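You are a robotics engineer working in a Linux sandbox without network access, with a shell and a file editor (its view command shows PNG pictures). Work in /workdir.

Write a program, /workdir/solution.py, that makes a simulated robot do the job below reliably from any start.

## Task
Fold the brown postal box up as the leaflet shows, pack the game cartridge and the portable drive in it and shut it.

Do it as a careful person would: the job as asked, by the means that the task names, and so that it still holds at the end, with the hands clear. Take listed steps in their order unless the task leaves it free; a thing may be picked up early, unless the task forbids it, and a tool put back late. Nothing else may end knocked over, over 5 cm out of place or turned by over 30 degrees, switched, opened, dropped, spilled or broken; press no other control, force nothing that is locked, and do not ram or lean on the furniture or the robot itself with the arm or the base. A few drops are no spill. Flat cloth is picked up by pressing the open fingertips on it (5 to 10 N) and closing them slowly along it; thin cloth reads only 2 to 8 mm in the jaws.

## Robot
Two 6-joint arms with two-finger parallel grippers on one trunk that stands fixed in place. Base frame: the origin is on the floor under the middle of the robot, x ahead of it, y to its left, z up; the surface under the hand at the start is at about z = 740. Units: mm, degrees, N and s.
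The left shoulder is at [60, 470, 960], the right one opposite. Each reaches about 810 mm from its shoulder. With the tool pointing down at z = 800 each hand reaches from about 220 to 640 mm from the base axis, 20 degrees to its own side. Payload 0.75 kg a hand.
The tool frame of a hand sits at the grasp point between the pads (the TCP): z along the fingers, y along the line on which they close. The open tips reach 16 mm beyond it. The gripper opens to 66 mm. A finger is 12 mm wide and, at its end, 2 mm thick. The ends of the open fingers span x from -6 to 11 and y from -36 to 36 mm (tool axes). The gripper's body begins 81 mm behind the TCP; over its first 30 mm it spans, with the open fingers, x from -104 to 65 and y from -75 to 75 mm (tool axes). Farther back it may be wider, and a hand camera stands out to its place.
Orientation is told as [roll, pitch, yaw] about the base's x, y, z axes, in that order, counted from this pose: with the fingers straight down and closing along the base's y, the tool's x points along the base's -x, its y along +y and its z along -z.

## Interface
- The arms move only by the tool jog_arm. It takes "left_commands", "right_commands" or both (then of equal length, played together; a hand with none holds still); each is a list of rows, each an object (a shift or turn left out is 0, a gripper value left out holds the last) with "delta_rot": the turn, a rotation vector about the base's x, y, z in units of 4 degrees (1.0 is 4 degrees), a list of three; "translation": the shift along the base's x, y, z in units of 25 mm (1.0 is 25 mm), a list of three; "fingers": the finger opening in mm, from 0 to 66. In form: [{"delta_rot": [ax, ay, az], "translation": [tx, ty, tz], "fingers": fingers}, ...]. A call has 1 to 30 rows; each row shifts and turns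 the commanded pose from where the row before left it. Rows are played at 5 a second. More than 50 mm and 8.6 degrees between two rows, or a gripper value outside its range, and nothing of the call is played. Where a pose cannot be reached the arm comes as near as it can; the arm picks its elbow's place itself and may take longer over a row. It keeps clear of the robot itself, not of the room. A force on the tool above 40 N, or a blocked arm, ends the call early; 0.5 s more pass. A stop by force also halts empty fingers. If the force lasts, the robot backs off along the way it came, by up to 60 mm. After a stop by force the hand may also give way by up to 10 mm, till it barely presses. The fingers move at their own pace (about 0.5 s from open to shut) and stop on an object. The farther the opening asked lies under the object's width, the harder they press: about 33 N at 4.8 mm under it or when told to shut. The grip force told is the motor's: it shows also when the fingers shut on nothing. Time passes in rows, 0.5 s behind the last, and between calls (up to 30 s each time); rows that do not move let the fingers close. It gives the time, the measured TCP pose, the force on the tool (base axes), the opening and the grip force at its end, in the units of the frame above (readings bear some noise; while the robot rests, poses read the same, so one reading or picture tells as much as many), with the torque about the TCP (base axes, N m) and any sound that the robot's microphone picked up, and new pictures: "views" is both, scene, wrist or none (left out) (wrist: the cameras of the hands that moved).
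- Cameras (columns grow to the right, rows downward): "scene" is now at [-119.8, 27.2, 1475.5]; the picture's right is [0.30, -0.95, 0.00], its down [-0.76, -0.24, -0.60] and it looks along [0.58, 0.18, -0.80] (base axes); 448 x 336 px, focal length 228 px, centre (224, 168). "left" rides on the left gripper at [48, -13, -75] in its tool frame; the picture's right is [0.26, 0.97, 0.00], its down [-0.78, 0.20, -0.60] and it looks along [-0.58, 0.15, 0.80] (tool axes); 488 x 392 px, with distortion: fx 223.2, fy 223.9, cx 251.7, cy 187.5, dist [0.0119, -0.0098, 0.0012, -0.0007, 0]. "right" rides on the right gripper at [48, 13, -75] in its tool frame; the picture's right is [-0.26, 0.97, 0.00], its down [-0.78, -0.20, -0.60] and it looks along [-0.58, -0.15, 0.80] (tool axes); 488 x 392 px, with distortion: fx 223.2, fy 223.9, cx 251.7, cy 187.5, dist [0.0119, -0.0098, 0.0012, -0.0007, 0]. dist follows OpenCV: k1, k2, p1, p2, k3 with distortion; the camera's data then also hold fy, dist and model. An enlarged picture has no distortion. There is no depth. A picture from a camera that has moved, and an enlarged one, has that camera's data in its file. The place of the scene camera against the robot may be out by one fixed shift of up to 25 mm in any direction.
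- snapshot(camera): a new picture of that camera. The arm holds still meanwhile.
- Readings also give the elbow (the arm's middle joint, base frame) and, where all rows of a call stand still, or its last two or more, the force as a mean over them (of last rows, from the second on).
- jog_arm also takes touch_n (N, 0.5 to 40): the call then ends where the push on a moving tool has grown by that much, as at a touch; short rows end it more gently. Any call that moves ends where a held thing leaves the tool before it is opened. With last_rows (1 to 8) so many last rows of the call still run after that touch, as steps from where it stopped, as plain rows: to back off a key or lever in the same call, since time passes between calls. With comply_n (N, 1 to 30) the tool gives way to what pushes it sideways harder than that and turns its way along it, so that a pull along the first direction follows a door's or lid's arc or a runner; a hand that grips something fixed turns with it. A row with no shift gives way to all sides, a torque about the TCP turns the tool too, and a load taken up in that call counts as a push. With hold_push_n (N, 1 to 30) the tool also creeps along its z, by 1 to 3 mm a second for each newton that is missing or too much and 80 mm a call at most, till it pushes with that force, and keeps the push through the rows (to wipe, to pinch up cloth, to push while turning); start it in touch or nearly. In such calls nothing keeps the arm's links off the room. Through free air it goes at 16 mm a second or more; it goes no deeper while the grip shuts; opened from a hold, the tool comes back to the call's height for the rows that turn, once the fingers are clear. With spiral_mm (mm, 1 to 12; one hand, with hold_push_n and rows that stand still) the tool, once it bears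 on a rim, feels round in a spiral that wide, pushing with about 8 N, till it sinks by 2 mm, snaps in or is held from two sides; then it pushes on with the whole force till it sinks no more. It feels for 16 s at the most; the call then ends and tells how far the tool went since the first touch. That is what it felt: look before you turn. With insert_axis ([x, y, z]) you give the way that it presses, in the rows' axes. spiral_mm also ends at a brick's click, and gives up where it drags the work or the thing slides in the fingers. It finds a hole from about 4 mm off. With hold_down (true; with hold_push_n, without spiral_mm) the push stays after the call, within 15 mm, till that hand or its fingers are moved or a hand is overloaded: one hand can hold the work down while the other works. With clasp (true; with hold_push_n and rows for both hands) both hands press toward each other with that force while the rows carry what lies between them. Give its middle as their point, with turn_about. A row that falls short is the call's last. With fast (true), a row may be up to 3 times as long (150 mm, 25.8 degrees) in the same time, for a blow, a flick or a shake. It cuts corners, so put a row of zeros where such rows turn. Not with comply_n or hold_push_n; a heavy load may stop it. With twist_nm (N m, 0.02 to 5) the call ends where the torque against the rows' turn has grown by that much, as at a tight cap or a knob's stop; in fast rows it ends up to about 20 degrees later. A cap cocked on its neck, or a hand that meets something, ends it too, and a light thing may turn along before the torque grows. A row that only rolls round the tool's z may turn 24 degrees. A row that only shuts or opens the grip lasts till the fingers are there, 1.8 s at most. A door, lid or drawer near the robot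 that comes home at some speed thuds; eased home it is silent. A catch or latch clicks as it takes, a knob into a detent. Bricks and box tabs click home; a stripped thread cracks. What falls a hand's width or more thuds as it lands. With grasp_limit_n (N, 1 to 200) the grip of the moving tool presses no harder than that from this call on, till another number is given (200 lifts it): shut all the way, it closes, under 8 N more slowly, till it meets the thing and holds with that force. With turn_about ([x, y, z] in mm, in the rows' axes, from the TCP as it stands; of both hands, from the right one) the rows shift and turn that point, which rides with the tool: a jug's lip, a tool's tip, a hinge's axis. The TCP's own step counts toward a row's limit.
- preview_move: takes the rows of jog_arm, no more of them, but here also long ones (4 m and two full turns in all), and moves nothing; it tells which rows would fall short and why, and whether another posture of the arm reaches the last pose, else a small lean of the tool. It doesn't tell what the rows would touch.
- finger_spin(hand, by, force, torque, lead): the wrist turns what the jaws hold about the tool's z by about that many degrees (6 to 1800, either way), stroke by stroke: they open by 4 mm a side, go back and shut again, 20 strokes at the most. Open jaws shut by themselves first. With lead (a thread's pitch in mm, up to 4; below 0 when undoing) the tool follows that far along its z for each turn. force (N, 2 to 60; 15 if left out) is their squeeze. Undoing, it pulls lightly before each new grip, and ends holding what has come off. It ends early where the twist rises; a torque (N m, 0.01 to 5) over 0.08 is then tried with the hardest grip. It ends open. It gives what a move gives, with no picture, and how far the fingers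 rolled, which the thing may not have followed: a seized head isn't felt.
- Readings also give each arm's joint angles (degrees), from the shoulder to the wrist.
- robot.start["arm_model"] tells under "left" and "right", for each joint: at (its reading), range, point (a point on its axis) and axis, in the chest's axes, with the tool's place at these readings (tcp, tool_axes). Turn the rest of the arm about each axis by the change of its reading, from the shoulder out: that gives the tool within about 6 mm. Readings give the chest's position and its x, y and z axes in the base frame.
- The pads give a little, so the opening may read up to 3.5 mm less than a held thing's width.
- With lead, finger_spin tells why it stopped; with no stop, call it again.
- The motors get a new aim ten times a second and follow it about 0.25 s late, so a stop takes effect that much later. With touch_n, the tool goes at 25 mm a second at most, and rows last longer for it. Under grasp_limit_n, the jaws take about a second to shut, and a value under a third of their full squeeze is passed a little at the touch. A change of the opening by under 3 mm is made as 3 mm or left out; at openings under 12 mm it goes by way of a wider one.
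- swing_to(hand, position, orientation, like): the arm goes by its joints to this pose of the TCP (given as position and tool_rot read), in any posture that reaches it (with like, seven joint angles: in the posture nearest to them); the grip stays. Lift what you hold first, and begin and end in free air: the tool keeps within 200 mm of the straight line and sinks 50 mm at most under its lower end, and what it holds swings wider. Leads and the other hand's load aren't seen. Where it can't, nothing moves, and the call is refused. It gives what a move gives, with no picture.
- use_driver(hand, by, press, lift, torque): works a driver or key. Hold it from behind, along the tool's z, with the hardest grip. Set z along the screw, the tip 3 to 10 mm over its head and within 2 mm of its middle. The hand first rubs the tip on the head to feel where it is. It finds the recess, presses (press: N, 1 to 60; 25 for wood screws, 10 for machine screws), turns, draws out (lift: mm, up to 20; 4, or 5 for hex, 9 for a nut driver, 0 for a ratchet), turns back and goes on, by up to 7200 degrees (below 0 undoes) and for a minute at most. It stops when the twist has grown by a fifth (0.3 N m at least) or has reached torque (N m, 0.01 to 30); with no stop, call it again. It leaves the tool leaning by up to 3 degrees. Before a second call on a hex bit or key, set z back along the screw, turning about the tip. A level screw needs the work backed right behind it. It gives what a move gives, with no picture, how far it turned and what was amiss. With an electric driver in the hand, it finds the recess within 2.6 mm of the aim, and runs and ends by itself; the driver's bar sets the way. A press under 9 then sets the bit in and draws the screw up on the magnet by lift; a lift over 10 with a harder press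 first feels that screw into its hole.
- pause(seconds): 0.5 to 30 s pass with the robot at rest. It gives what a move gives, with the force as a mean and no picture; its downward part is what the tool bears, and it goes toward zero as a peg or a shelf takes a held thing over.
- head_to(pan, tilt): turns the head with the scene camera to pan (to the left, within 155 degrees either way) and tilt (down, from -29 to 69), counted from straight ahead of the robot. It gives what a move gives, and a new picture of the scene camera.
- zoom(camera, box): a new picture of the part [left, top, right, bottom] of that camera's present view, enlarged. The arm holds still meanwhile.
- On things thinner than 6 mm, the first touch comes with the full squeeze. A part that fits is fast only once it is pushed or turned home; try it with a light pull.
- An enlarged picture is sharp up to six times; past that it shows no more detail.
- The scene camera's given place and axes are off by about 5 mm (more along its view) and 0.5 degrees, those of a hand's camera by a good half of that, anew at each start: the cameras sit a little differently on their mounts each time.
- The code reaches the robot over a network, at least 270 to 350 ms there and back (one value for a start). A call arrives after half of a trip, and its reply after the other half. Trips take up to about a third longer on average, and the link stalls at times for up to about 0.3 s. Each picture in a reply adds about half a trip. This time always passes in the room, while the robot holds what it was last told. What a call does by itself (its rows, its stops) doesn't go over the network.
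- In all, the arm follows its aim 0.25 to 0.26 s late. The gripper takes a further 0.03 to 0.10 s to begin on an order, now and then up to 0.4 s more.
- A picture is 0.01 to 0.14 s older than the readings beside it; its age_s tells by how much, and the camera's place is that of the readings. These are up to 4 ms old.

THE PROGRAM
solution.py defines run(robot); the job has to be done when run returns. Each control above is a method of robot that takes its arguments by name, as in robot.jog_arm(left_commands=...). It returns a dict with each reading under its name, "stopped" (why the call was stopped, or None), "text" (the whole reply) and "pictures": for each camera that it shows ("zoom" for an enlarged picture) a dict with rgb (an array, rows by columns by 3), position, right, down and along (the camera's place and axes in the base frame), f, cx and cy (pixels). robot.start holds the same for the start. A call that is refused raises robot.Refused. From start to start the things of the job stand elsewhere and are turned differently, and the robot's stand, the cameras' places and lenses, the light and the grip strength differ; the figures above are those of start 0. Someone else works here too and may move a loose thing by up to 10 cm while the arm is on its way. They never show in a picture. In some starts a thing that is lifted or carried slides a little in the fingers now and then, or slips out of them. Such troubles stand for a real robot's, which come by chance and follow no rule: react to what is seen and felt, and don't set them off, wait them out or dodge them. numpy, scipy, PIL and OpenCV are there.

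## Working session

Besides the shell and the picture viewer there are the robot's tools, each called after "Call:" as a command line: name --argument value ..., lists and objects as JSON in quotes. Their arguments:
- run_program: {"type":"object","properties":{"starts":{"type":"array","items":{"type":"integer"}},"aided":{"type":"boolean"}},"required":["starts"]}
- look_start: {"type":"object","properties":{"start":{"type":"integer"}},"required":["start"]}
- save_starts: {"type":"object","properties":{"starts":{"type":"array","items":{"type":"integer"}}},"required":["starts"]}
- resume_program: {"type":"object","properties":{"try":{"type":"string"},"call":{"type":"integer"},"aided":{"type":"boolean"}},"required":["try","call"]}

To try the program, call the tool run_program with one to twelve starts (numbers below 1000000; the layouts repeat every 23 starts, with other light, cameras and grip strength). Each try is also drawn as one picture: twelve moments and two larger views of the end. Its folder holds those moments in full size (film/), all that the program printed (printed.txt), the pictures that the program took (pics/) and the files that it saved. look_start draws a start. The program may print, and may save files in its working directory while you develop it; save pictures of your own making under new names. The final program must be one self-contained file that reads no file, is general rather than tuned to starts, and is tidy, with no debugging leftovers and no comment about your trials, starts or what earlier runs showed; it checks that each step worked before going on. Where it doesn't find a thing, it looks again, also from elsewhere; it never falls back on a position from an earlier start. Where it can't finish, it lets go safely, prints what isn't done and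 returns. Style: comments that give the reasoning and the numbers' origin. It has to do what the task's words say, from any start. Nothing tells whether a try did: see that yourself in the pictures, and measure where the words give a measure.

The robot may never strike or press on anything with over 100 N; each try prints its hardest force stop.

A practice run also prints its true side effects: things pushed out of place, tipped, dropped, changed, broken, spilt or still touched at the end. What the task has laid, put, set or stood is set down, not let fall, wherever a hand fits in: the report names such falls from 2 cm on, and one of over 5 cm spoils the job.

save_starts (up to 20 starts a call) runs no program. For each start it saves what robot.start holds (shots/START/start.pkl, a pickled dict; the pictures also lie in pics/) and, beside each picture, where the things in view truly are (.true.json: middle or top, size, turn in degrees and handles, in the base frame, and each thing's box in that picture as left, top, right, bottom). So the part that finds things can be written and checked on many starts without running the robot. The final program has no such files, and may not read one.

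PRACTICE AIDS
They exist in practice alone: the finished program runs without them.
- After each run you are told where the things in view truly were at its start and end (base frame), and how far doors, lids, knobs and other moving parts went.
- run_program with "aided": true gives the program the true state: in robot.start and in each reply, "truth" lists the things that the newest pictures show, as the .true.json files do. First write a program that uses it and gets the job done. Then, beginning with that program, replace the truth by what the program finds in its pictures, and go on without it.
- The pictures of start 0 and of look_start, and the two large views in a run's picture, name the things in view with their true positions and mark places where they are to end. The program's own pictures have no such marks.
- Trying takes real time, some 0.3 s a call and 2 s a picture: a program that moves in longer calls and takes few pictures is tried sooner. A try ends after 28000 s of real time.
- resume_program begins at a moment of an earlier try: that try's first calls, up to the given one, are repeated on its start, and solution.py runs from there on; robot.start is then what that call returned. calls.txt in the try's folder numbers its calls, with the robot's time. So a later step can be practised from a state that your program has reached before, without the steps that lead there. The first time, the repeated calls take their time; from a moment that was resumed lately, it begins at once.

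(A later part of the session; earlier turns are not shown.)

View /tmp/m.png

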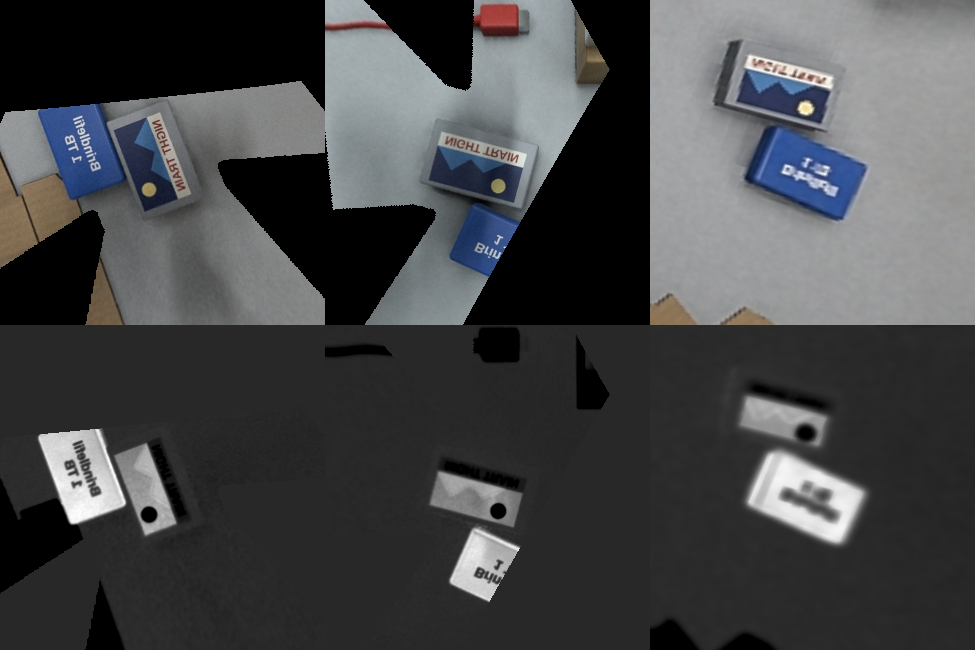

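```bash
cd /workdir && wc -l src/* && cat src/b_vision.py
```

```text
  237 src/a_model.py
  403 src/b_vision.py
  286 src/c_arm.py
  119 src/d_poses.py
  754 src/e_job.py
 1799 total
# ------------------------------------------------------------------ pictures
class View:
    """A picture with its camera, whose pose the fits may correct about the point `anchor`."""

    def __init__(self, picture):
        self.rgb = np.asarray(picture['rgb'], np.float32)
        self.p = np.array(picture['position'], float)
        self.anchor = self.p.copy()
        u, _, vt = np.linalg.svd(np.c_[picture['right'], picture['down'], picture['along']])
        self.R = u @ vt
        self.f = np.array([picture['f'], picture.get('fy', picture['f'])])
        self.c = np.array([picture['cx'], picture['cy']])
        self.dist = np.array(picture.get('dist', np.zeros(5)), float)
        self.size = np.array(self.rgb.shape[1::-1])
        self.hidden = np.zeros(self.rgb.shape[:2], np.uint8)
        # Table and walls are grey, which gives the camera's colour cast. With that taken out, red
        # minus blue is nothing on them, about 0.4 of the brightness on card and negative on blue.
        self.grey = self.rgb.mean(-1)
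        red, blue = self.rgb[..., 0], self.rgb[..., 2]
        ratio = (red + 1) / (blue + 1)
        plain = (self.grey > 55) & (ratio > 0.75) & (ratio < 1.25)
        self.brown = red - blue * (np.median(ratio[plain]) if plain.sum() > 500 else 1)
        self.tint = cv2.blur(self.brown, (3, 3)) / (cv2.blur(self.grey, (3, 3)) + 8)

    def project(self, points):
        d = (np.asarray(points, float) - self.p) @ self.R
        z = np.maximum(d[..., 2], 1e-3)
        x, y = (d[..., 0] / z).clip(-50, 50), (d[..., 1] / z).clip(-50, 50)
        k1, k2, p1, p2, _ = self.dist
        r2 = np.minimum(x * x + y * y, 2.5)
        gain = 1 + k1 * r2 + k2 * r2 * r2
        return self.c + self.f * np.stack([x * gain + 2 * p1 * x * y + p2 * (r2 + 2 * x * x),
                                           y * gain + 2 * p2 * x * y + p1 * (r2 + 2 * y * y)], -1)

    def depth(self, points):
        return (points - self.p) @ self.R[:, 2]

    def sample(self, image, uv, mode=cv2.INTER_LINEAR):
        grid = (np.asarray(uv) - 0.5).astype(np.float32).reshape(len(uv), -1, 2)
        return cv2.remap(image, grid, None, mode, borderMode=cv2.BORDER_REPLICATE).reshape(uv.shape[:-1])

    def shows(self, uv):
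        inside = ((uv > 2) & (uv < self.size - 2)).all(-1)
        return inside & (self.sample(self.hidden, uv.clip(0, self.size), cv2.INTER_NEAREST) == 0)

    def hide(self, points, grow):
        points = points[self.depth(points) > 3]
        if len(points) >= 3:
            hull = cv2.convexHull(self.project(points).clip(-4000, 4000).astype(np.int32))
            cv2.fillConvexPoly(self.hidden, hull, 1)
            cv2.polylines(self.hidden, [hull], True, 1, 2 * grow + 1)

    def hide_fingers(self, p, R, opening):
        # Sections of a finger as the hand camera shows it: z, x from and to, y from and to.
        sections = [(16, -1.5, 8, 0, 2.8), (-20, -14, 16.2, 3.1, 15.5), (-38, -20, 22, 4.7, 22),
                    (-52, -28, 31, 6, 26), (-64, -26, 29, 7, 26), (-85, -18, 22, 7, 26)]
        for side in (-1, 1):
            finger = np.array([(x, side * (opening / 2 + y), z)
                               for z, x0, x1, y0, y1 in sections for x in (x0, x1) for y in (y0, y1)])
            self.hide(finger[:12] @ R.T + p, 3)
            self.hide(finger[8:] @ R.T + p, 9)

    def hide_stand(self):
        """The robot's stand overhangs the table, and flat card can slide under it."""
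        self.hide(np.mgrid[-100:STAND_X + 1:61, -700:701:35, 755:STAND_TOP + 1:85].reshape(3, -1).T, 1)

    def gradient(self, points, normals):
        """Pixels that each point's image moves along its normal, per millimetre in x, y and z."""
        d, m = (points - self.p) @ self.R, normals * self.f
        z = d[:, 2:]
        return np.c_[m / z, -(m * d[:, :2]).sum(1, keepdims=True) / z ** 2] @ self.R.T

    def correct(self, change):
        turn = rotv(change[3:])
        self.p = self.anchor + change[:3] + turn @ (self.p - self.anchor)
        self.R, self.anchor = turn @ self.R, self.anchor + change[:3]

    def from_above(self, image, centre, reach, step, z):
        """The image laid out on a level plane (0 where unseen), with each cell's place."""
        across = np.arange(-reach, reach, step)
        places = np.stack(np.meshgrid(centre[0] + across, centre[1] + across, [z]), -1)[:, :, 0]
        uv = self.project(places)
        seen = self.shows(uv) & (self.depth(places) > 10)
        return (self.sample(image, uv) * seen).astype(np.float32), seen, places


def cardness(view):
    """+1 on card, -1 off it and 0 where the fingers or darkness leave it open."""
    return ((view.tint - 0.17) / 0.08).clip(-1, 1) * ((view.grey - 25) / 20).clip(0, 1) * (view.hidden == 0)


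def silhouettes(view, Rs, ps, shrink):
    """The model's shadow in the picture at a lower resolution, for each of a stack of poses."""
    corners = []
    for k, points in enumerate(SLABS):
        d = (points @ Rs[:, k].swapaxes(1, 2) + ps[:, k, None] - view.p) @ view.R
        uv = (d[..., :2] / np.maximum(d[..., 2:], 8) * view.f + view.c) / shrink - 0.5
        near = (uv.max(1) > 0).all(1) & (uv.min(1) < view.size / shrink).all(1) & (d[..., 2].max(1) > 8)
        corners.append((np.round(uv * 8).astype(np.int32), near))
    for i in range(len(Rs)):
        mask = np.zeros(view.size[::-1] // shrink, np.uint8)
        for uv, near in corners:
            if near[i]:
                cv2.fillConvexPoly(mask, cv2.convexHull(uv[i]), 1, shift=3)
        yield mask


def varied(box, about, x):
    """Poses of the box after changes x: shift in x and y, turn about a point, then the creases."""
    turn = rotv(x[..., 2:3] * UP)
    return turn @ box.R, about + turn @ (box.p - about) + x[..., :3] * [1, 1, 0], box.q + x[..., 3:]


def strain(x):
    """The cost of changes, each in units of its spread; it grows slowly, to allow for mishaps."""
    return 2.5 * np.log1p(x ** 2 / 4).sum(-1)


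class Shadow:
    """Scores poses of the box by how well the model covers the brown in a picture."""

    def __init__(self, view, shrink=3):
        self.view, self.shrink = view, shrink
        width, height = (int(n) for n in view.size // shrink)
        card = cardness(view)[:height * shrink, :width * shrink].astype(np.float32)
        # Far pixels stand for more card. The weight makes a millimetre's misfit along 100 mm of a
        # near edge cost about as much as one spread's departure from what was expected.
        pixels = np.stack(np.meshgrid(np.arange(width), np.arange(height)), -1) * shrink
        sinking = -(np.dstack([(pixels - view.c) / view.f, np.ones((height, width))]) @ view.R[2])
        weight = ((view.p[2] - TABLE) / np.maximum(sinking, 0.25) / 120).clip(0.5, 3) / 40
        self.evidence = (cv2.resize(card, (width, height), interpolation=cv2.INTER_AREA) * weight).astype(np.float32)

    def score(self, box, about, x):
        masks = silhouettes(self.view, *panel_frames(*varied(box, about, x)), self.shrink)
        return np.array([np.vdot(self.evidence, mask) for mask in masks])

    def search(self, box, about, spread, count, random):
        """The best change within a few spreads, by rounds of trials scattered about the best so far."""
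        free = np.flatnonzero(spread > 0)
        elite, scatter = np.zeros((1, len(free))), np.eye(len(free)) * 1.5
        for _ in range(8):
            tried = elite[random.integers(len(elite), size=count)]
            tried = np.r_[elite[:4], tried + random.multivariate_normal(0 * elite[0], scatter, count)]
            x = np.zeros((len(tried), len(spread)))
            x[:, free] = tried * spread[free]
            order = np.argsort(strain(tried) - self.score(box, about, x))[:count // 10]
            elite = tried[order]
            scatter = 0.6 * np.cov(elite.T) + 0.1 * scatter
        return x[order[0]]


def cast_rays(view, Rs, ps, points, own):
    """For the ray through each point: is another panel in front of it, and is one behind it?"""
    front, behind = np.zeros((2, len(points)), bool)
    sight = points - view.p
    for k in range(len(NAMES)):
        eye, d = (view.p - ps[k]) @ Rs[k], sight @ Rs[k]
        for z in (HALF_T, -HALF_T):
            t = ((z - eye[2]) / np.where(abs(d[:, 2]) < 1e-6, 1e-6, d[:, 2])).clip(-1, 20)
            hit = look_up(COVERS[k], eye[:2] + t[:, None] * d[:, :2]) & (t > 0) & (own != k)
            nearer = (t - 1) * norm(sight) < -2
            front |= hit & nearer
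            behind |= hit & ~nearer
    return front, behind


class Edges:
    """The model's visible edge points, and where the picture has edges near them."""

    def __init__(self, view, box, radius):
        Rs, ps = box.frames()
        eye = np.einsum('kji,kj->ki', Rs, view.p - ps)
        sight = unit(eye[RIM_PANEL] - RIM_POINT)
        normal = RIM_FACE[:, None] * UP
        crease = RIM_NEXT >= 0
        angle = box.q[np.where(RIM_NEXT == PARENT[RIM_PANEL], RIM_PANEL, RIM_NEXT)]
        # Two surfaces meet at each point: a face, and the cut or the neighbour's face. Where one
        # of them looks at the camera it is a contour; where both do, a step in brightness.
        own = eye[RIM_PANEL, 2] * RIM_FACE > HALF_T
        other = np.where(crease, eye[RIM_NEXT, 2] * RIM_FACE > HALF_T, (sight * RIM_OUT).sum(1) > 0)
        outside = RIM_FACE * angle < 0
        contour = np.where(crease, own & ~other & outside, own != other)
        ridge = own & other & np.where(crease, (abs(angle) > 30) & (RIM_PANEL > RIM_NEXT),
                                       (sight * RIM_OUT).sum(1) > 0.3)
        aside = unit(np.cross(RIM_TANGENT, sight) + 1e-9)
        aside *= np.sign((aside * (RIM_OUT + normal * ~crease[:, None])).sum(1) + 1e-9)[:, None]
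        corner = normal - RIM_OUT * (RIM_FACE * np.tan(np.radians(angle.clip(-120, 120) / 2)) * crease)[:, None]
        corner = np.where(outside[:, None], unit(corner), corner)
        local = RIM_POINT + HALF_T * np.where((crease & contour)[:, None], aside, corner)
        points, tangent, aside = (np.einsum('nij,nj->ni', Rs[RIM_PANEL], v) for v in (local, RIM_TANGENT, aside))
        points += ps[RIM_PANEL]
        contour &= (RIM_PANEL != 0) | crease | (box['inner'] < 45)  # the tabs fill the slots
        i = np.flatnonzero((contour | ridge) & (view.depth(points) > 15) & view.shows(view.project(points)))
        covered, backed = cast_rays(view, Rs, ps, points[i] + aside[i], RIM_PANEL[i])
        covered |= cast_rays(view, Rs, ps, points[i] - aside[i], RIM_PANEL[i])[0]
        self.clear = (contour[i] & ~backed)[~covered]
        i = i[~covered]
        self.panel, self.local, self.uv = RIM_PANEL[i], local[i], view.project(points[i])
        along = view.project(points[i] + 0.5 * tangent[i]) - self.uv
        across = unit(along[:, ::-1] * [1, -1] + 1e-9)
        across *= np.sign(((view.project(points[i] + aside[i]) - self.uv) * across).sum(1))[:, None]
        # Offsets count in pixels, but no finer than half a millimetre: the card is not that exact.
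        coarse = (0.5 * view.f[0] / view.depth(points[i])).clip(1, 2.5)[:, None]
        self.stride, self.normal = across * coarse, across / coarse
        # Points that crowd into a few pixels, and edges of card on card, count for less.
        self.weight = (norm(along) * 1.5).clip(0.1, 1) * np.where(self.clear, 1, 0.4)
        self.offset, self.strength = self.measure(view, radius) if len(i) else np.zeros((2, 0, 3))

    def measure(self, view, radius):
        """The three likeliest edges within `radius` px across each point, and how plain they are."""
        s = np.arange(-radius - 4, radius + 4.1, 0.5)
        uv = self.uv[:, None] + s[:, None] * self.stride[:, None]
        brown, grey, tint = (view.sample(image, uv) for image in (view.brown, view.grey, view.tint))
        before = lambda profile, by: np.roll(gaussian_filter1d(profile, 3, axis=1), by, axis=1)
        slope = lambda profile: gaussian_filter1d(profile, 2, axis=1, order=1)
        on_card = ((before(tint, 6) - 0.1) * 10).clip(0, 1)
        off_card = ((0.25 - before(tint, -6)) * 10).clip(0, 1)
        fall = -5 * slope(brown) / (np.maximum(before(brown, 5), 0) + 6) * off_card
        step = 15 * abs(slope(grey)) / (before(grey, 0) + 15) * (1 - off_card)
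        score = np.where(self.clear[:, None], fall, step) * on_card
        a, b, c = score[:, :-2], score[:, 1:-1], score[:, 2:]
        peak = (b > a) & (b >= c) & (b > 0.2) & (abs(s[1:-1]) <= radius) & view.shows(uv[:, 1:-1])
        offset = s[1:-1] + 0.25 * (a - c) / np.minimum(a - 2 * b + c, -1e-6)
        strength = np.where(peak, np.minimum(b / 0.6, 1), 0)
        best = np.argsort(-strength * (1 - 0.5 * abs(offset) / radius), axis=1)[:, :3]
        return np.take_along_axis(offset, best, 1), np.take_along_axis(strength, best, 1)

    def matched(self):
        return ((abs(self.offset) < 2) & (self.strength > 0)).any(1)

    def score(self):
        """Points on an edge of the picture count for the model, the others against it."""
        near = (np.sqrt(self.strength) * np.exp(-self.offset ** 2 / 4)).max(1, initial=0)
        return self.weight @ (near - 0.4)


def refine(view, box, about, spread, x, radii):
    """Fit the model's edges to the picture's. `x` is the change as in varied(), followed by the
    camera's shift and turn; `spread` is how far each is expected. Gives the box, x and its doubt."""
    x, spread = x.copy(), spread.clip(1e-3)
    new = box.folded()
    new.R, new.p, new.q = varied(box, about, x[:-6])
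    for radius in radii:
        edges = Edges(view, new, radius)
        for width in radius * np.array([0.7, 0.5, 0.35, 0.25, 0.2]):
            Rs, ps = new.frames()
            points = np.einsum('nij,nj->ni', Rs[edges.panel], edges.local) + ps[edges.panel]
            g = view.gradient(points, edges.normal)
            axes, pivots = np.einsum('kij,kj->ki', Rs, AXIS), np.einsum('kij,kj->ki', Rs, PIVOT) + ps
            J = np.c_[g[:, :2], np.radians(np.cross(points - about - x[:3] * [1, 1, 0], g)[:, 2]),
                      np.radians((np.cross(axes, points[:, None] - pivots) * g[:, None]).sum(-1)) * MOVED_BY[edges.panel],
                      -g, -np.radians(np.cross(points - view.anchor, g))]
            miss = edges.offset - ((view.project(points) - edges.uv) * edges.normal).sum(1)[:, None]
            belief = edges.strength / (1 + (miss / width) ** 2) ** 2
            weight = np.minimum(belief.sum(1), 1) * edges.weight / (2.5 * width) ** 2
            pull = weight * (belief * miss).sum(1) / (belief.sum(1) + 1e-9)
            H = np.diag(spread ** -2.0) + J.T @ (J * weight[:, None])
            step = np.linalg.solve(H, J.T @ pull - x / spread ** 2)
            x += step
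            new.R, new.p, new.q = varied(box, about, x[:-6])
            view.correct(step[-6:])
    return new, x, np.sqrt(np.diag(np.linalg.inv(H)))


def agreement(view, box):
    """The share of the model's outline that the picture bears out (0 if too little is in view)."""
    edges = Edges(view, box, 3)
    weight = edges.weight * edges.clear
    return (weight * edges.matched()).sum() / max(weight.sum(), 12)


# A hand camera's pose, once calibrated, is still out by about this much as the posture changes.
CAMERA_SPREAD = np.array([1, 1, 0.7, 0.3, 0.3, 0.3])


def locate(view, box, shift, turn, angles, about=None, count=120):
    """Fit the box to a view, given how far it may have slid, turned about a point and folded.
    Gives the box, the camera's correction (made in the view) and the doubt left in the box's place."""
    about = view.anchor if about is None else box.at('base', about)
    spread = np.r_[shift, shift, turn, [angles.get(name, 0) for name in NAMES]]
    # Raised panels creep a little while others are worked on.
    loose = np.r_[spread[:3], np.maximum(spread[3:], 1.0 * (abs(box.q) > 25)), CAMERA_SPREAD]
    shadow, random, fits = Shadow(view), np.random.default_rng(0), []

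    def fit(x, radii):
        trial = copy.copy(view)
        trial.correct(x[-6:])
        new, x, doubt = refine(trial, box, about, loose, x, radii)
        score = Edges(trial, new, 3).score() / 2 + shadow.score(box, about, x[None, :-6])[0] / 2
        fits.append((score - strain(x / loose.clip(1e-3)), new, x, doubt))
        return max(fits, key=lambda found: found[0])

    _, new, x, doubt = fit(np.zeros(len(loose)), (9, 6, 4, 3))
    if shift > 2:
        # Part of an outline may fit in more ways than one, so several starts compete.
        for _ in range(3):
            start = np.r_[shadow.search(box, about, spread, count, random), np.zeros(6)]
            fit(start, (9, 6, 4, 3))
            start[:-6] += 0.3 * spread * random.normal(size=len(spread))
            _, new, x, doubt = fit(start, (22, 14, 9, 6, 4, 3))
    for name in [name for name in angles if angles[name] >= 5]:
        # A panel that stands over other card casts no outline: try its angles one by one.
        k, start = 3 + INDEX[name], x.copy()
        changes = np.arange(-3 * spread[k], 3 * spread[k] + 1, 3)
        seen = copy.copy(view)
        seen.correct(x[-6:])
        scores = [Edges(seen, new.folded({name: box[name] + change}), 3).score() for change in changes]
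        start[k] = changes[np.argmax(scores)]
        _, new, x, doubt = fit(start, (6, 4, 3))
    view.correct(x[-6:])
    return new, x[-6:], max(doubt[:2])


def find_blank(view):
    """The flat blank, by trying its outline at every place and turn on the table; None if it fits nowhere."""
    step = 4
    card, _, places = view.from_above(cardness(view), (400, 280), 560, step, TABLE + 2 * HALF_T)
    across = np.arange(-288, 289, step)
    cells = np.dstack(np.meshgrid(across, across))
    best = (0.55, None)
    for yaw in range(-180, 180, 4):
        shape = (look_up(LABELS, cells @ rotv([0, 0, yaw])[:2, :2]) >= 0).astype(np.float32)
        _, cover, _, (column, row) = cv2.minMaxLoc(cv2.matchTemplate(card, shape / shape.sum(), cv2.TM_CCORR))
        if cover > best[0]:
            best = (cover, Box(*places[row + len(across) // 2, column + len(across) // 2, :2], yaw))
    return best[1]


# The things to pack lie flat and are 16 mm thick. Each is known by a blue oblong on its top: the
# drive's whole case, and the picture on the cartridge's label, which lies off its middle and has a
# pale strip beside it.
ITEM_HEIGHT = 16
Item = collections.namedtuple('Item', 'name length width blue aside')
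CARTRIDGE = Item('game cartridge', 86, 54, (67, 27), 7.5)
DRIVE = Item('portable drive', 80, 50, (81, 51), 0)


def find_item(view, item, near, reach, step, top=TABLE + ITEM_HEIGHT):
    """The place (x, y, yaw of the long side) of an item within `reach` of a point, or None."""
    blueness = ((-view.tint - 0.2) / 0.25).clip(0, 1) * (view.grey > 12)
    blue, _, places = view.from_above(blueness.astype(np.float32), near, reach + 50, step, top)
    # Closing bridges the lettering; opening removes leads.
    disc = lambda size: cv2.getStructuringElement(cv2.MORPH_ELLIPSE, (int(size / step) | 1,) * 2)
    mask = cv2.morphologyEx((blue > 0.5).astype(np.uint8), cv2.MORPH_CLOSE, disc(12))
    mask = cv2.morphologyEx(mask, cv2.MORPH_OPEN, disc(7))
    best = (4, None)
    for contour in cv2.findContours(mask, cv2.RETR_EXTERNAL, cv2.CHAIN_APPROX_NONE)[0]:
        middle, (long, short), yaw = cv2.minAreaRect(contour)
        if long < short:
            long, short, yaw = short, long, yaw + 90
        size = (np.array([long, short]) + 1) * step
        place = places[0, 0] + np.r_[middle, 0] * step
        misfit = norm(np.log(size / item.blue) / 0.09)
        if misfit < best[0] and norm(place[:2] - near[:2]) < reach:
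            along, across = rotv(UP * yaw).T[:2]
            line = place + np.outer(np.linspace(-25, 25, 21), along)
            warmth = [view.sample(view.tint, view.project(line + side * (size[1] / 2 + 6) * across)).mean()
                      for side in (1, -1)]
            place += across * item.aside * np.sign(warmth[0] - warmth[1])
            best = (misfit, np.array([place[0], place[1], yaw]))
    return best[1]


def find_mount(picture, opening):
    """The hand camera's place and axes in the tool frame, from where it shows the fingers' edges."""
    view = View(picture)
    along = unit([-0.5768, 0.1527, 0.8025])  # the mount as specified
    right = unit(np.array([0.2558, 0.9667, 0]) - along * (along[:2] @ [0.2558, 0.9667]))
    view.p, view.R = np.array([48.2, -12.77, -74.5]), np.c_[right, np.cross(along, right), along]
    view.anchor = view.p
    # Three edges of a finger, measured in pictures: from, to, the part that is used, and points on it.
    edges = [((8, -0.12, 16), (-1.53, -0.12, 16), (0.2, 0.8, 7)),
             ((-1.53, -0.12, 16), (-23.89, 5.73, -50), (0.04, 0.85, 24)),
             ((8, 2.7, 16), (16.17, 15.51, -20), (0.04, 0.8, 20))]
    rows = []
    for side in (-1, 1):
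        at = lambda point: (np.array(point) + [0, opening / 2, 0]) * [1, side, 1]
        for a, b, part in edges:
            rows += [(at(a) + t * (at(b) - at(a)), unit(at(b) - at(a)), at((2, 8, -5))) for t in np.linspace(*part)]
    points, tangents, inside = np.swapaxes(rows, 0, 1)
    spread, x = np.array([2.5, 2.5, 2.5, 0.3, 0.3, 0.3]), np.zeros(6)
    for radius in (22, 14, 8, 4, 2.5, 2):
        uv = view.project(points)
        normals = unit((view.project(points + tangents) - uv)[:, ::-1] * [1, -1])
        normals *= np.sign(((uv - view.project(inside)) * normals).sum(1))[:, None]
        s = np.arange(-radius - 3, radius + 3.1, 0.5)
        profile = view.sample(view.grey, uv[:, None] + s[:, None] * normals[:, None])
        rise = gaussian_filter1d(profile, 1.6, axis=1, order=1) * (abs(s) <= radius + 0.5)
        k = rise.argmax(1).clip(1, len(s) - 2)
        a, b, c = (rise[np.arange(len(k)), k + step] for step in (-1, 0, 1))
        offset = s[k] + 0.25 * (a - c) / np.minimum(a - 2 * b + c, -1e-6)
        for _ in range(5):
            miss = offset - ((view.project(points) - uv) * normals).sum(1)
            g = view.gradient(points, normals)
            J = -np.c_[g, np.radians(np.cross(points - view.p, g))]
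            weight = 4 * ((b > 3) & (abs(offset) < radius)) / (1 + (miss / max(0.5, radius / 4)) ** 2)
            step = np.linalg.solve(J.T @ (J * weight[:, None]) + np.diag(spread ** -2.0),
                                   J.T @ (weight * miss) - x / spread ** 2)
            x += step
            view.correct(step)
    return view.p, view.R
```

```bash
cd /workdir && cat src/a_model.py
```

```text
"""Fold the postal box as its leaflet shows, pack the cartridge and the drive, and shut it.

The left hand does all the work, since the blank lies beyond the right arm's reach. The box is
kept as a model of hinged panels that is fitted to a hand-camera picture before and after every
step. Card springs back by about half, so each crease is folded well past where it is to stay.
Units are mm, degrees and N, in the base frame unless a comment says otherwise.
"""
import collections
import contextlib
import copy
import re

import cv2
import numpy as np
from scipy.ndimage import gaussian_filter1d
from scipy.spatial.transform import Rotation

TABLE = 740.0
STAND_X, STAND_TOP = 205, 840  # front and top of the platform that the robot stands on
UP = np.array([0, 0, 1.0])


class Halted(Exception):
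    """A move was stopped or cannot be made; the step may be tried again."""


class Moved(Halted):
    """The box turned out to be elsewhere before anything was touched."""


class Failed(Exception):
    """The job cannot go on."""


def sind(angle):
    return np.sin(np.radians(angle))


def cosd(angle):
    return np.cos(np.radians(angle))


def wrap(angle):
    return (angle + 180) % 360 - 180


def norm(vector):
    return np.linalg.norm(vector, axis=-1)


def unit(vector):
    return np.asarray(vector, float) / norm(vector)[..., None]


def rotv(vector):
    return Rotation.from_rotvec(vector, degrees=True).as_matrix()


def turn_between(start, end):
    return Rotation.from_matrix(end @ start.T).as_rotvec(degrees=True)


# ------------------------------------------------------------------ the box
# The blank as measured in enlarged pictures of it lying flat. The box's frame has its origin in
# the middle of the base, y toward the lid and z up; the card is 3 mm thick.
HALF_T = 1.5
SIDE_X, FRONT_Y, EAR_Y, EAR_X = 86.5, 64.0, 60.7, 132.6
WALL_Y, INNER_Y, LID_Y = 112.1, 163.4, 230.2


def mirror(points):
    return [(-x, y) for x, y in reversed(points)]


def symmetric(points):
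    return points + mirror(points)


SIDE = [(SIDE_X, -EAR_Y), (134.6, -EAR_Y), (134.6, EAR_Y), (SIDE_X, EAR_Y)]
FRONT_EAR = [(89.7, -EAR_Y), (89.7, -119.2), (122.6, -119.2), (EAR_X, -99), (EAR_X, -EAR_Y)]
BACK_EAR = [(EAR_X, EAR_Y), (EAR_X, 97), (122.5, 117), (89.1, 117), (89.1, EAR_Y)]
WING = [(82.1, 117.8), (90, 120), (97.9, 125.4), (105.8, 134.2), (113.7, 146.4), (121.7, 162.6),
        (121.7, 208.4), (82.1, 223.5)]
INNER = [(29.7, -INNER_Y), (31.8, -166.3), (63.1, -166.3), (65.2, -INNER_Y), (81.1, -INNER_Y), (83.8, -119.1)]
SLOT = [(29.4, -57.9), (29.4, -54), (65.4, -54), (65.4, -57.9)]
# name: parent, a point on the crease, the crease's direction, outline (anticlockwise)
PANELS = {
    'base': (None, (0, 0), (1, 0), symmetric([(SIDE_X, -FRONT_Y), (SIDE_X, FRONT_Y)])),
    'side-': ('base', (-SIDE_X, 0), (0, 1), mirror(SIDE)),
    'side+': ('base', (SIDE_X, 0), (0, -1), SIDE),
    'front ear-': ('side-', (0, -EAR_Y), (-1, 0), mirror(FRONT_EAR)),
    'front ear+': ('side+', (0, -EAR_Y), (-1, 0), FRONT_EAR),
    'back ear-': ('side-', (0, EAR_Y), (1, 0), mirror(BACK_EAR)),
    'back ear+': ('side+', (0, EAR_Y), (1, 0), BACK_EAR),
    'front': ('base', (0, -FRONT_Y), (-1, 0), symmetric([(87.7, -WALL_Y), (87.7, -FRONT_Y)])),
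    'top': ('front', (0, -WALL_Y), (-1, 0), symmetric([(83.8, -119.1), (83.8, -WALL_Y)])),
    'inner': ('top', (0, -119.1), (-1, 0), symmetric(INNER)),
    'back': ('base', (0, FRONT_Y), (1, 0), symmetric([(86.3, FRONT_Y), (86.3, WALL_Y)])),
    'lid': ('back', (0, WALL_Y), (1, 0), symmetric([(82.1, WALL_Y), (82.1, LID_Y)])),
    'wing-': ('lid', (-82.1, 0), (0, 1), mirror(WING)),
    'wing+': ('lid', (82.1, 0), (0, -1), WING),
    'flap': ('lid', (0, LID_Y), (1, 0), symmetric([(77.2, LID_Y), (65.3, 269.4)])),
}
NAMES = list(PANELS)
INDEX = {name: k for k, name in enumerate(NAMES)}
PARENT = np.array([INDEX.get(panel[0], -1) for panel in PANELS.values()])
PIVOT = np.array([(*panel[1], 0) for panel in PANELS.values()], float)
AXIS = np.array([(*panel[2], 0) for panel in PANELS.values()], float)
CROSS = np.cross(np.eye(3), AXIS[:, None])
OUTLINES = [panel[3] for panel in PANELS.values()]


def hinge_chains():
    """For each panel, the creases that move it."""
    chains = np.zeros((len(NAMES), len(NAMES)), bool)
    for k in range(1, len(NAMES)):
        chains[k] = chains[PARENT[k]]
        chains[k, k] = True
    return chains


MOVED_BY = hinge_chains()


def panel_frames(R, p, q):
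    """Axes and origin of every panel, for one pose of the box or a stack of them."""
    a = q[..., None, None]
    turns = np.eye(3) + sind(a) * CROSS + (1 - cosd(a)) * (CROSS @ CROSS)
    Rs, ps = [R], [p]
    for k in range(1, len(NAMES)):
        Rs.append(Rs[PARENT[k]] @ turns[..., k, :, :])
        ps.append(ps[PARENT[k]] + (Rs[PARENT[k]] - Rs[k]) @ PIVOT[k])
    return np.stack(Rs, -3), np.stack(ps, -2)


class Box:
    """The pose of the base and the angle of every crease (0 is flat, 90 is folded)."""

    def __init__(self, x, y, yaw):
        self.p = np.array([x, y, TABLE + HALF_T])
        self.R = rotv([0, 0, yaw])
        self.q = np.zeros(len(NAMES))

    def __getitem__(self, name):
        return self.q[INDEX[name]]

    @property
    def yaw(self):
        return np.degrees(np.arctan2(self.R[1, 0], self.R[0, 0]))

    def frames(self):
        return panel_frames(self.R, self.p, self.q)

    def frame(self, name):
        Rs, ps = self.frames()
        return Rs[INDEX[name]], ps[INDEX[name]]

    def at(self, name, point):
        """Where a point of a panel, given as on the flat blank, now is."""
        R, p = self.frame(name)
        return np.asarray(point, float) @ R.T + p

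    def folded(self, angles=(), **more):
        """A copy with some creases at other angles."""
        new = Box(0, 0, 0)
        new.p, new.R, new.q = self.p.copy(), self.R.copy(), self.q.copy()
        for name, angle in dict(angles, **more).items():
            new.q[INDEX[name]] = angle
        return new

    def turned(self, point, turn, rise=0):
        """A copy turned about a point of the base, by a rotation vector in the box's axes."""
        new, centre, T = self.folded(), self.at('base', point), rotv(self.R @ turn)
        new.R, new.p = T @ self.R, centre + T @ (self.p - centre) + UP * rise
        return new

    def toward(self, goal, share):
        """A copy slid and turned part of the way to a goal, about the middle of the blank."""
        new, middle = self.folded(), np.array([0, 50, 0.0])
        new.R = rotv([0, 0, share * wrap(goal.yaw - self.yaw)]) @ self.R
        new.p = (1 - share) * self.at('base', middle) + share * goal.at('base', middle) - new.R @ middle
        return new

    def steps_to(self, goal):
        """Rows needed to slide to a goal at 10 mm or 3.5 degrees a row."""
        return int(max(norm(self.p - goal.p) / 10, abs(wrap(self.yaw - goal.yaw)) / 3.5)) + 3


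# Maps of the flat blank, 4 px a millimetre: the panel at each place, and the distance to each panel.
MAP_SCALE, MAP_CORNER = 4, np.array([-150, -180])


def panel_map():
    labels = np.full((470 * MAP_SCALE, 300 * MAP_SCALE), -1, np.int32)
    for label, outline in [*enumerate(OUTLINES), (-1, SLOT), (-1, mirror(SLOT))]:
        corners = np.round((outline - MAP_CORNER) * MAP_SCALE * 8 - 4).astype(np.int32)
        cv2.fillPoly(labels, [corners], label, shift=3)
    return labels


def look_up(image, xy):
    cell = ((xy - MAP_CORNER) * MAP_SCALE).astype(int)
    return image[cell[..., 1].clip(0, image.shape[0] - 1), cell[..., 0].clip(0, image.shape[1] - 1)]


LABELS = panel_map()
COVERS = [cv2.dilate((LABELS == k).astype(np.uint8), np.ones((3, 3), np.uint8)) > 0 for k in range(len(NAMES))]


def rim_samples(step=3.0):
    """Points along all outlines, once for each face: panel, neighbour, face, place, tangent, outward."""
    rows = []
    for k, outline in [*enumerate(OUTLINES), (0, SLOT), (0, mirror(SLOT))]:
        for a, b in zip(np.array(outline, float), np.roll(outline, -1, 0)):
            tangent = unit(b - a)
            out = np.array([tangent[1], -tangent[0]])
            count = max(1, round(norm(b - a) / step))
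            for point in a + np.outer((np.arange(count) + 0.5) / count, b - a):
                beside = look_up(LABELS, point + 0.7 * out)
                rows += [(k, beside, face, *point, 0, *tangent, 0, *out, 0) for face in (1, -1)]
    rows = np.array(rows, float)
    return rows[:, 0].astype(int), rows[:, 1].astype(int), rows[:, 2], rows[:, 3:6], rows[:, 6:9], rows[:, 9:]


RIM_PANEL, RIM_NEXT, RIM_FACE, RIM_POINT, RIM_TANGENT, RIM_OUT = rim_samples()


def slab(outline):
    """Points round both faces of a panel, close enough to be clipped one by one at the camera."""
    ring = [np.linspace(a, b, int(norm(b - a) / 45) + 1, endpoint=False)
            for a, b in zip(np.array(outline, float), np.roll(outline, -1, 0))]
    return np.array([(*point, z) for point in np.concatenate(ring) for z in (HALF_T, -HALF_T)])


SLABS = [slab(outline) for outline in OUTLINES]
```

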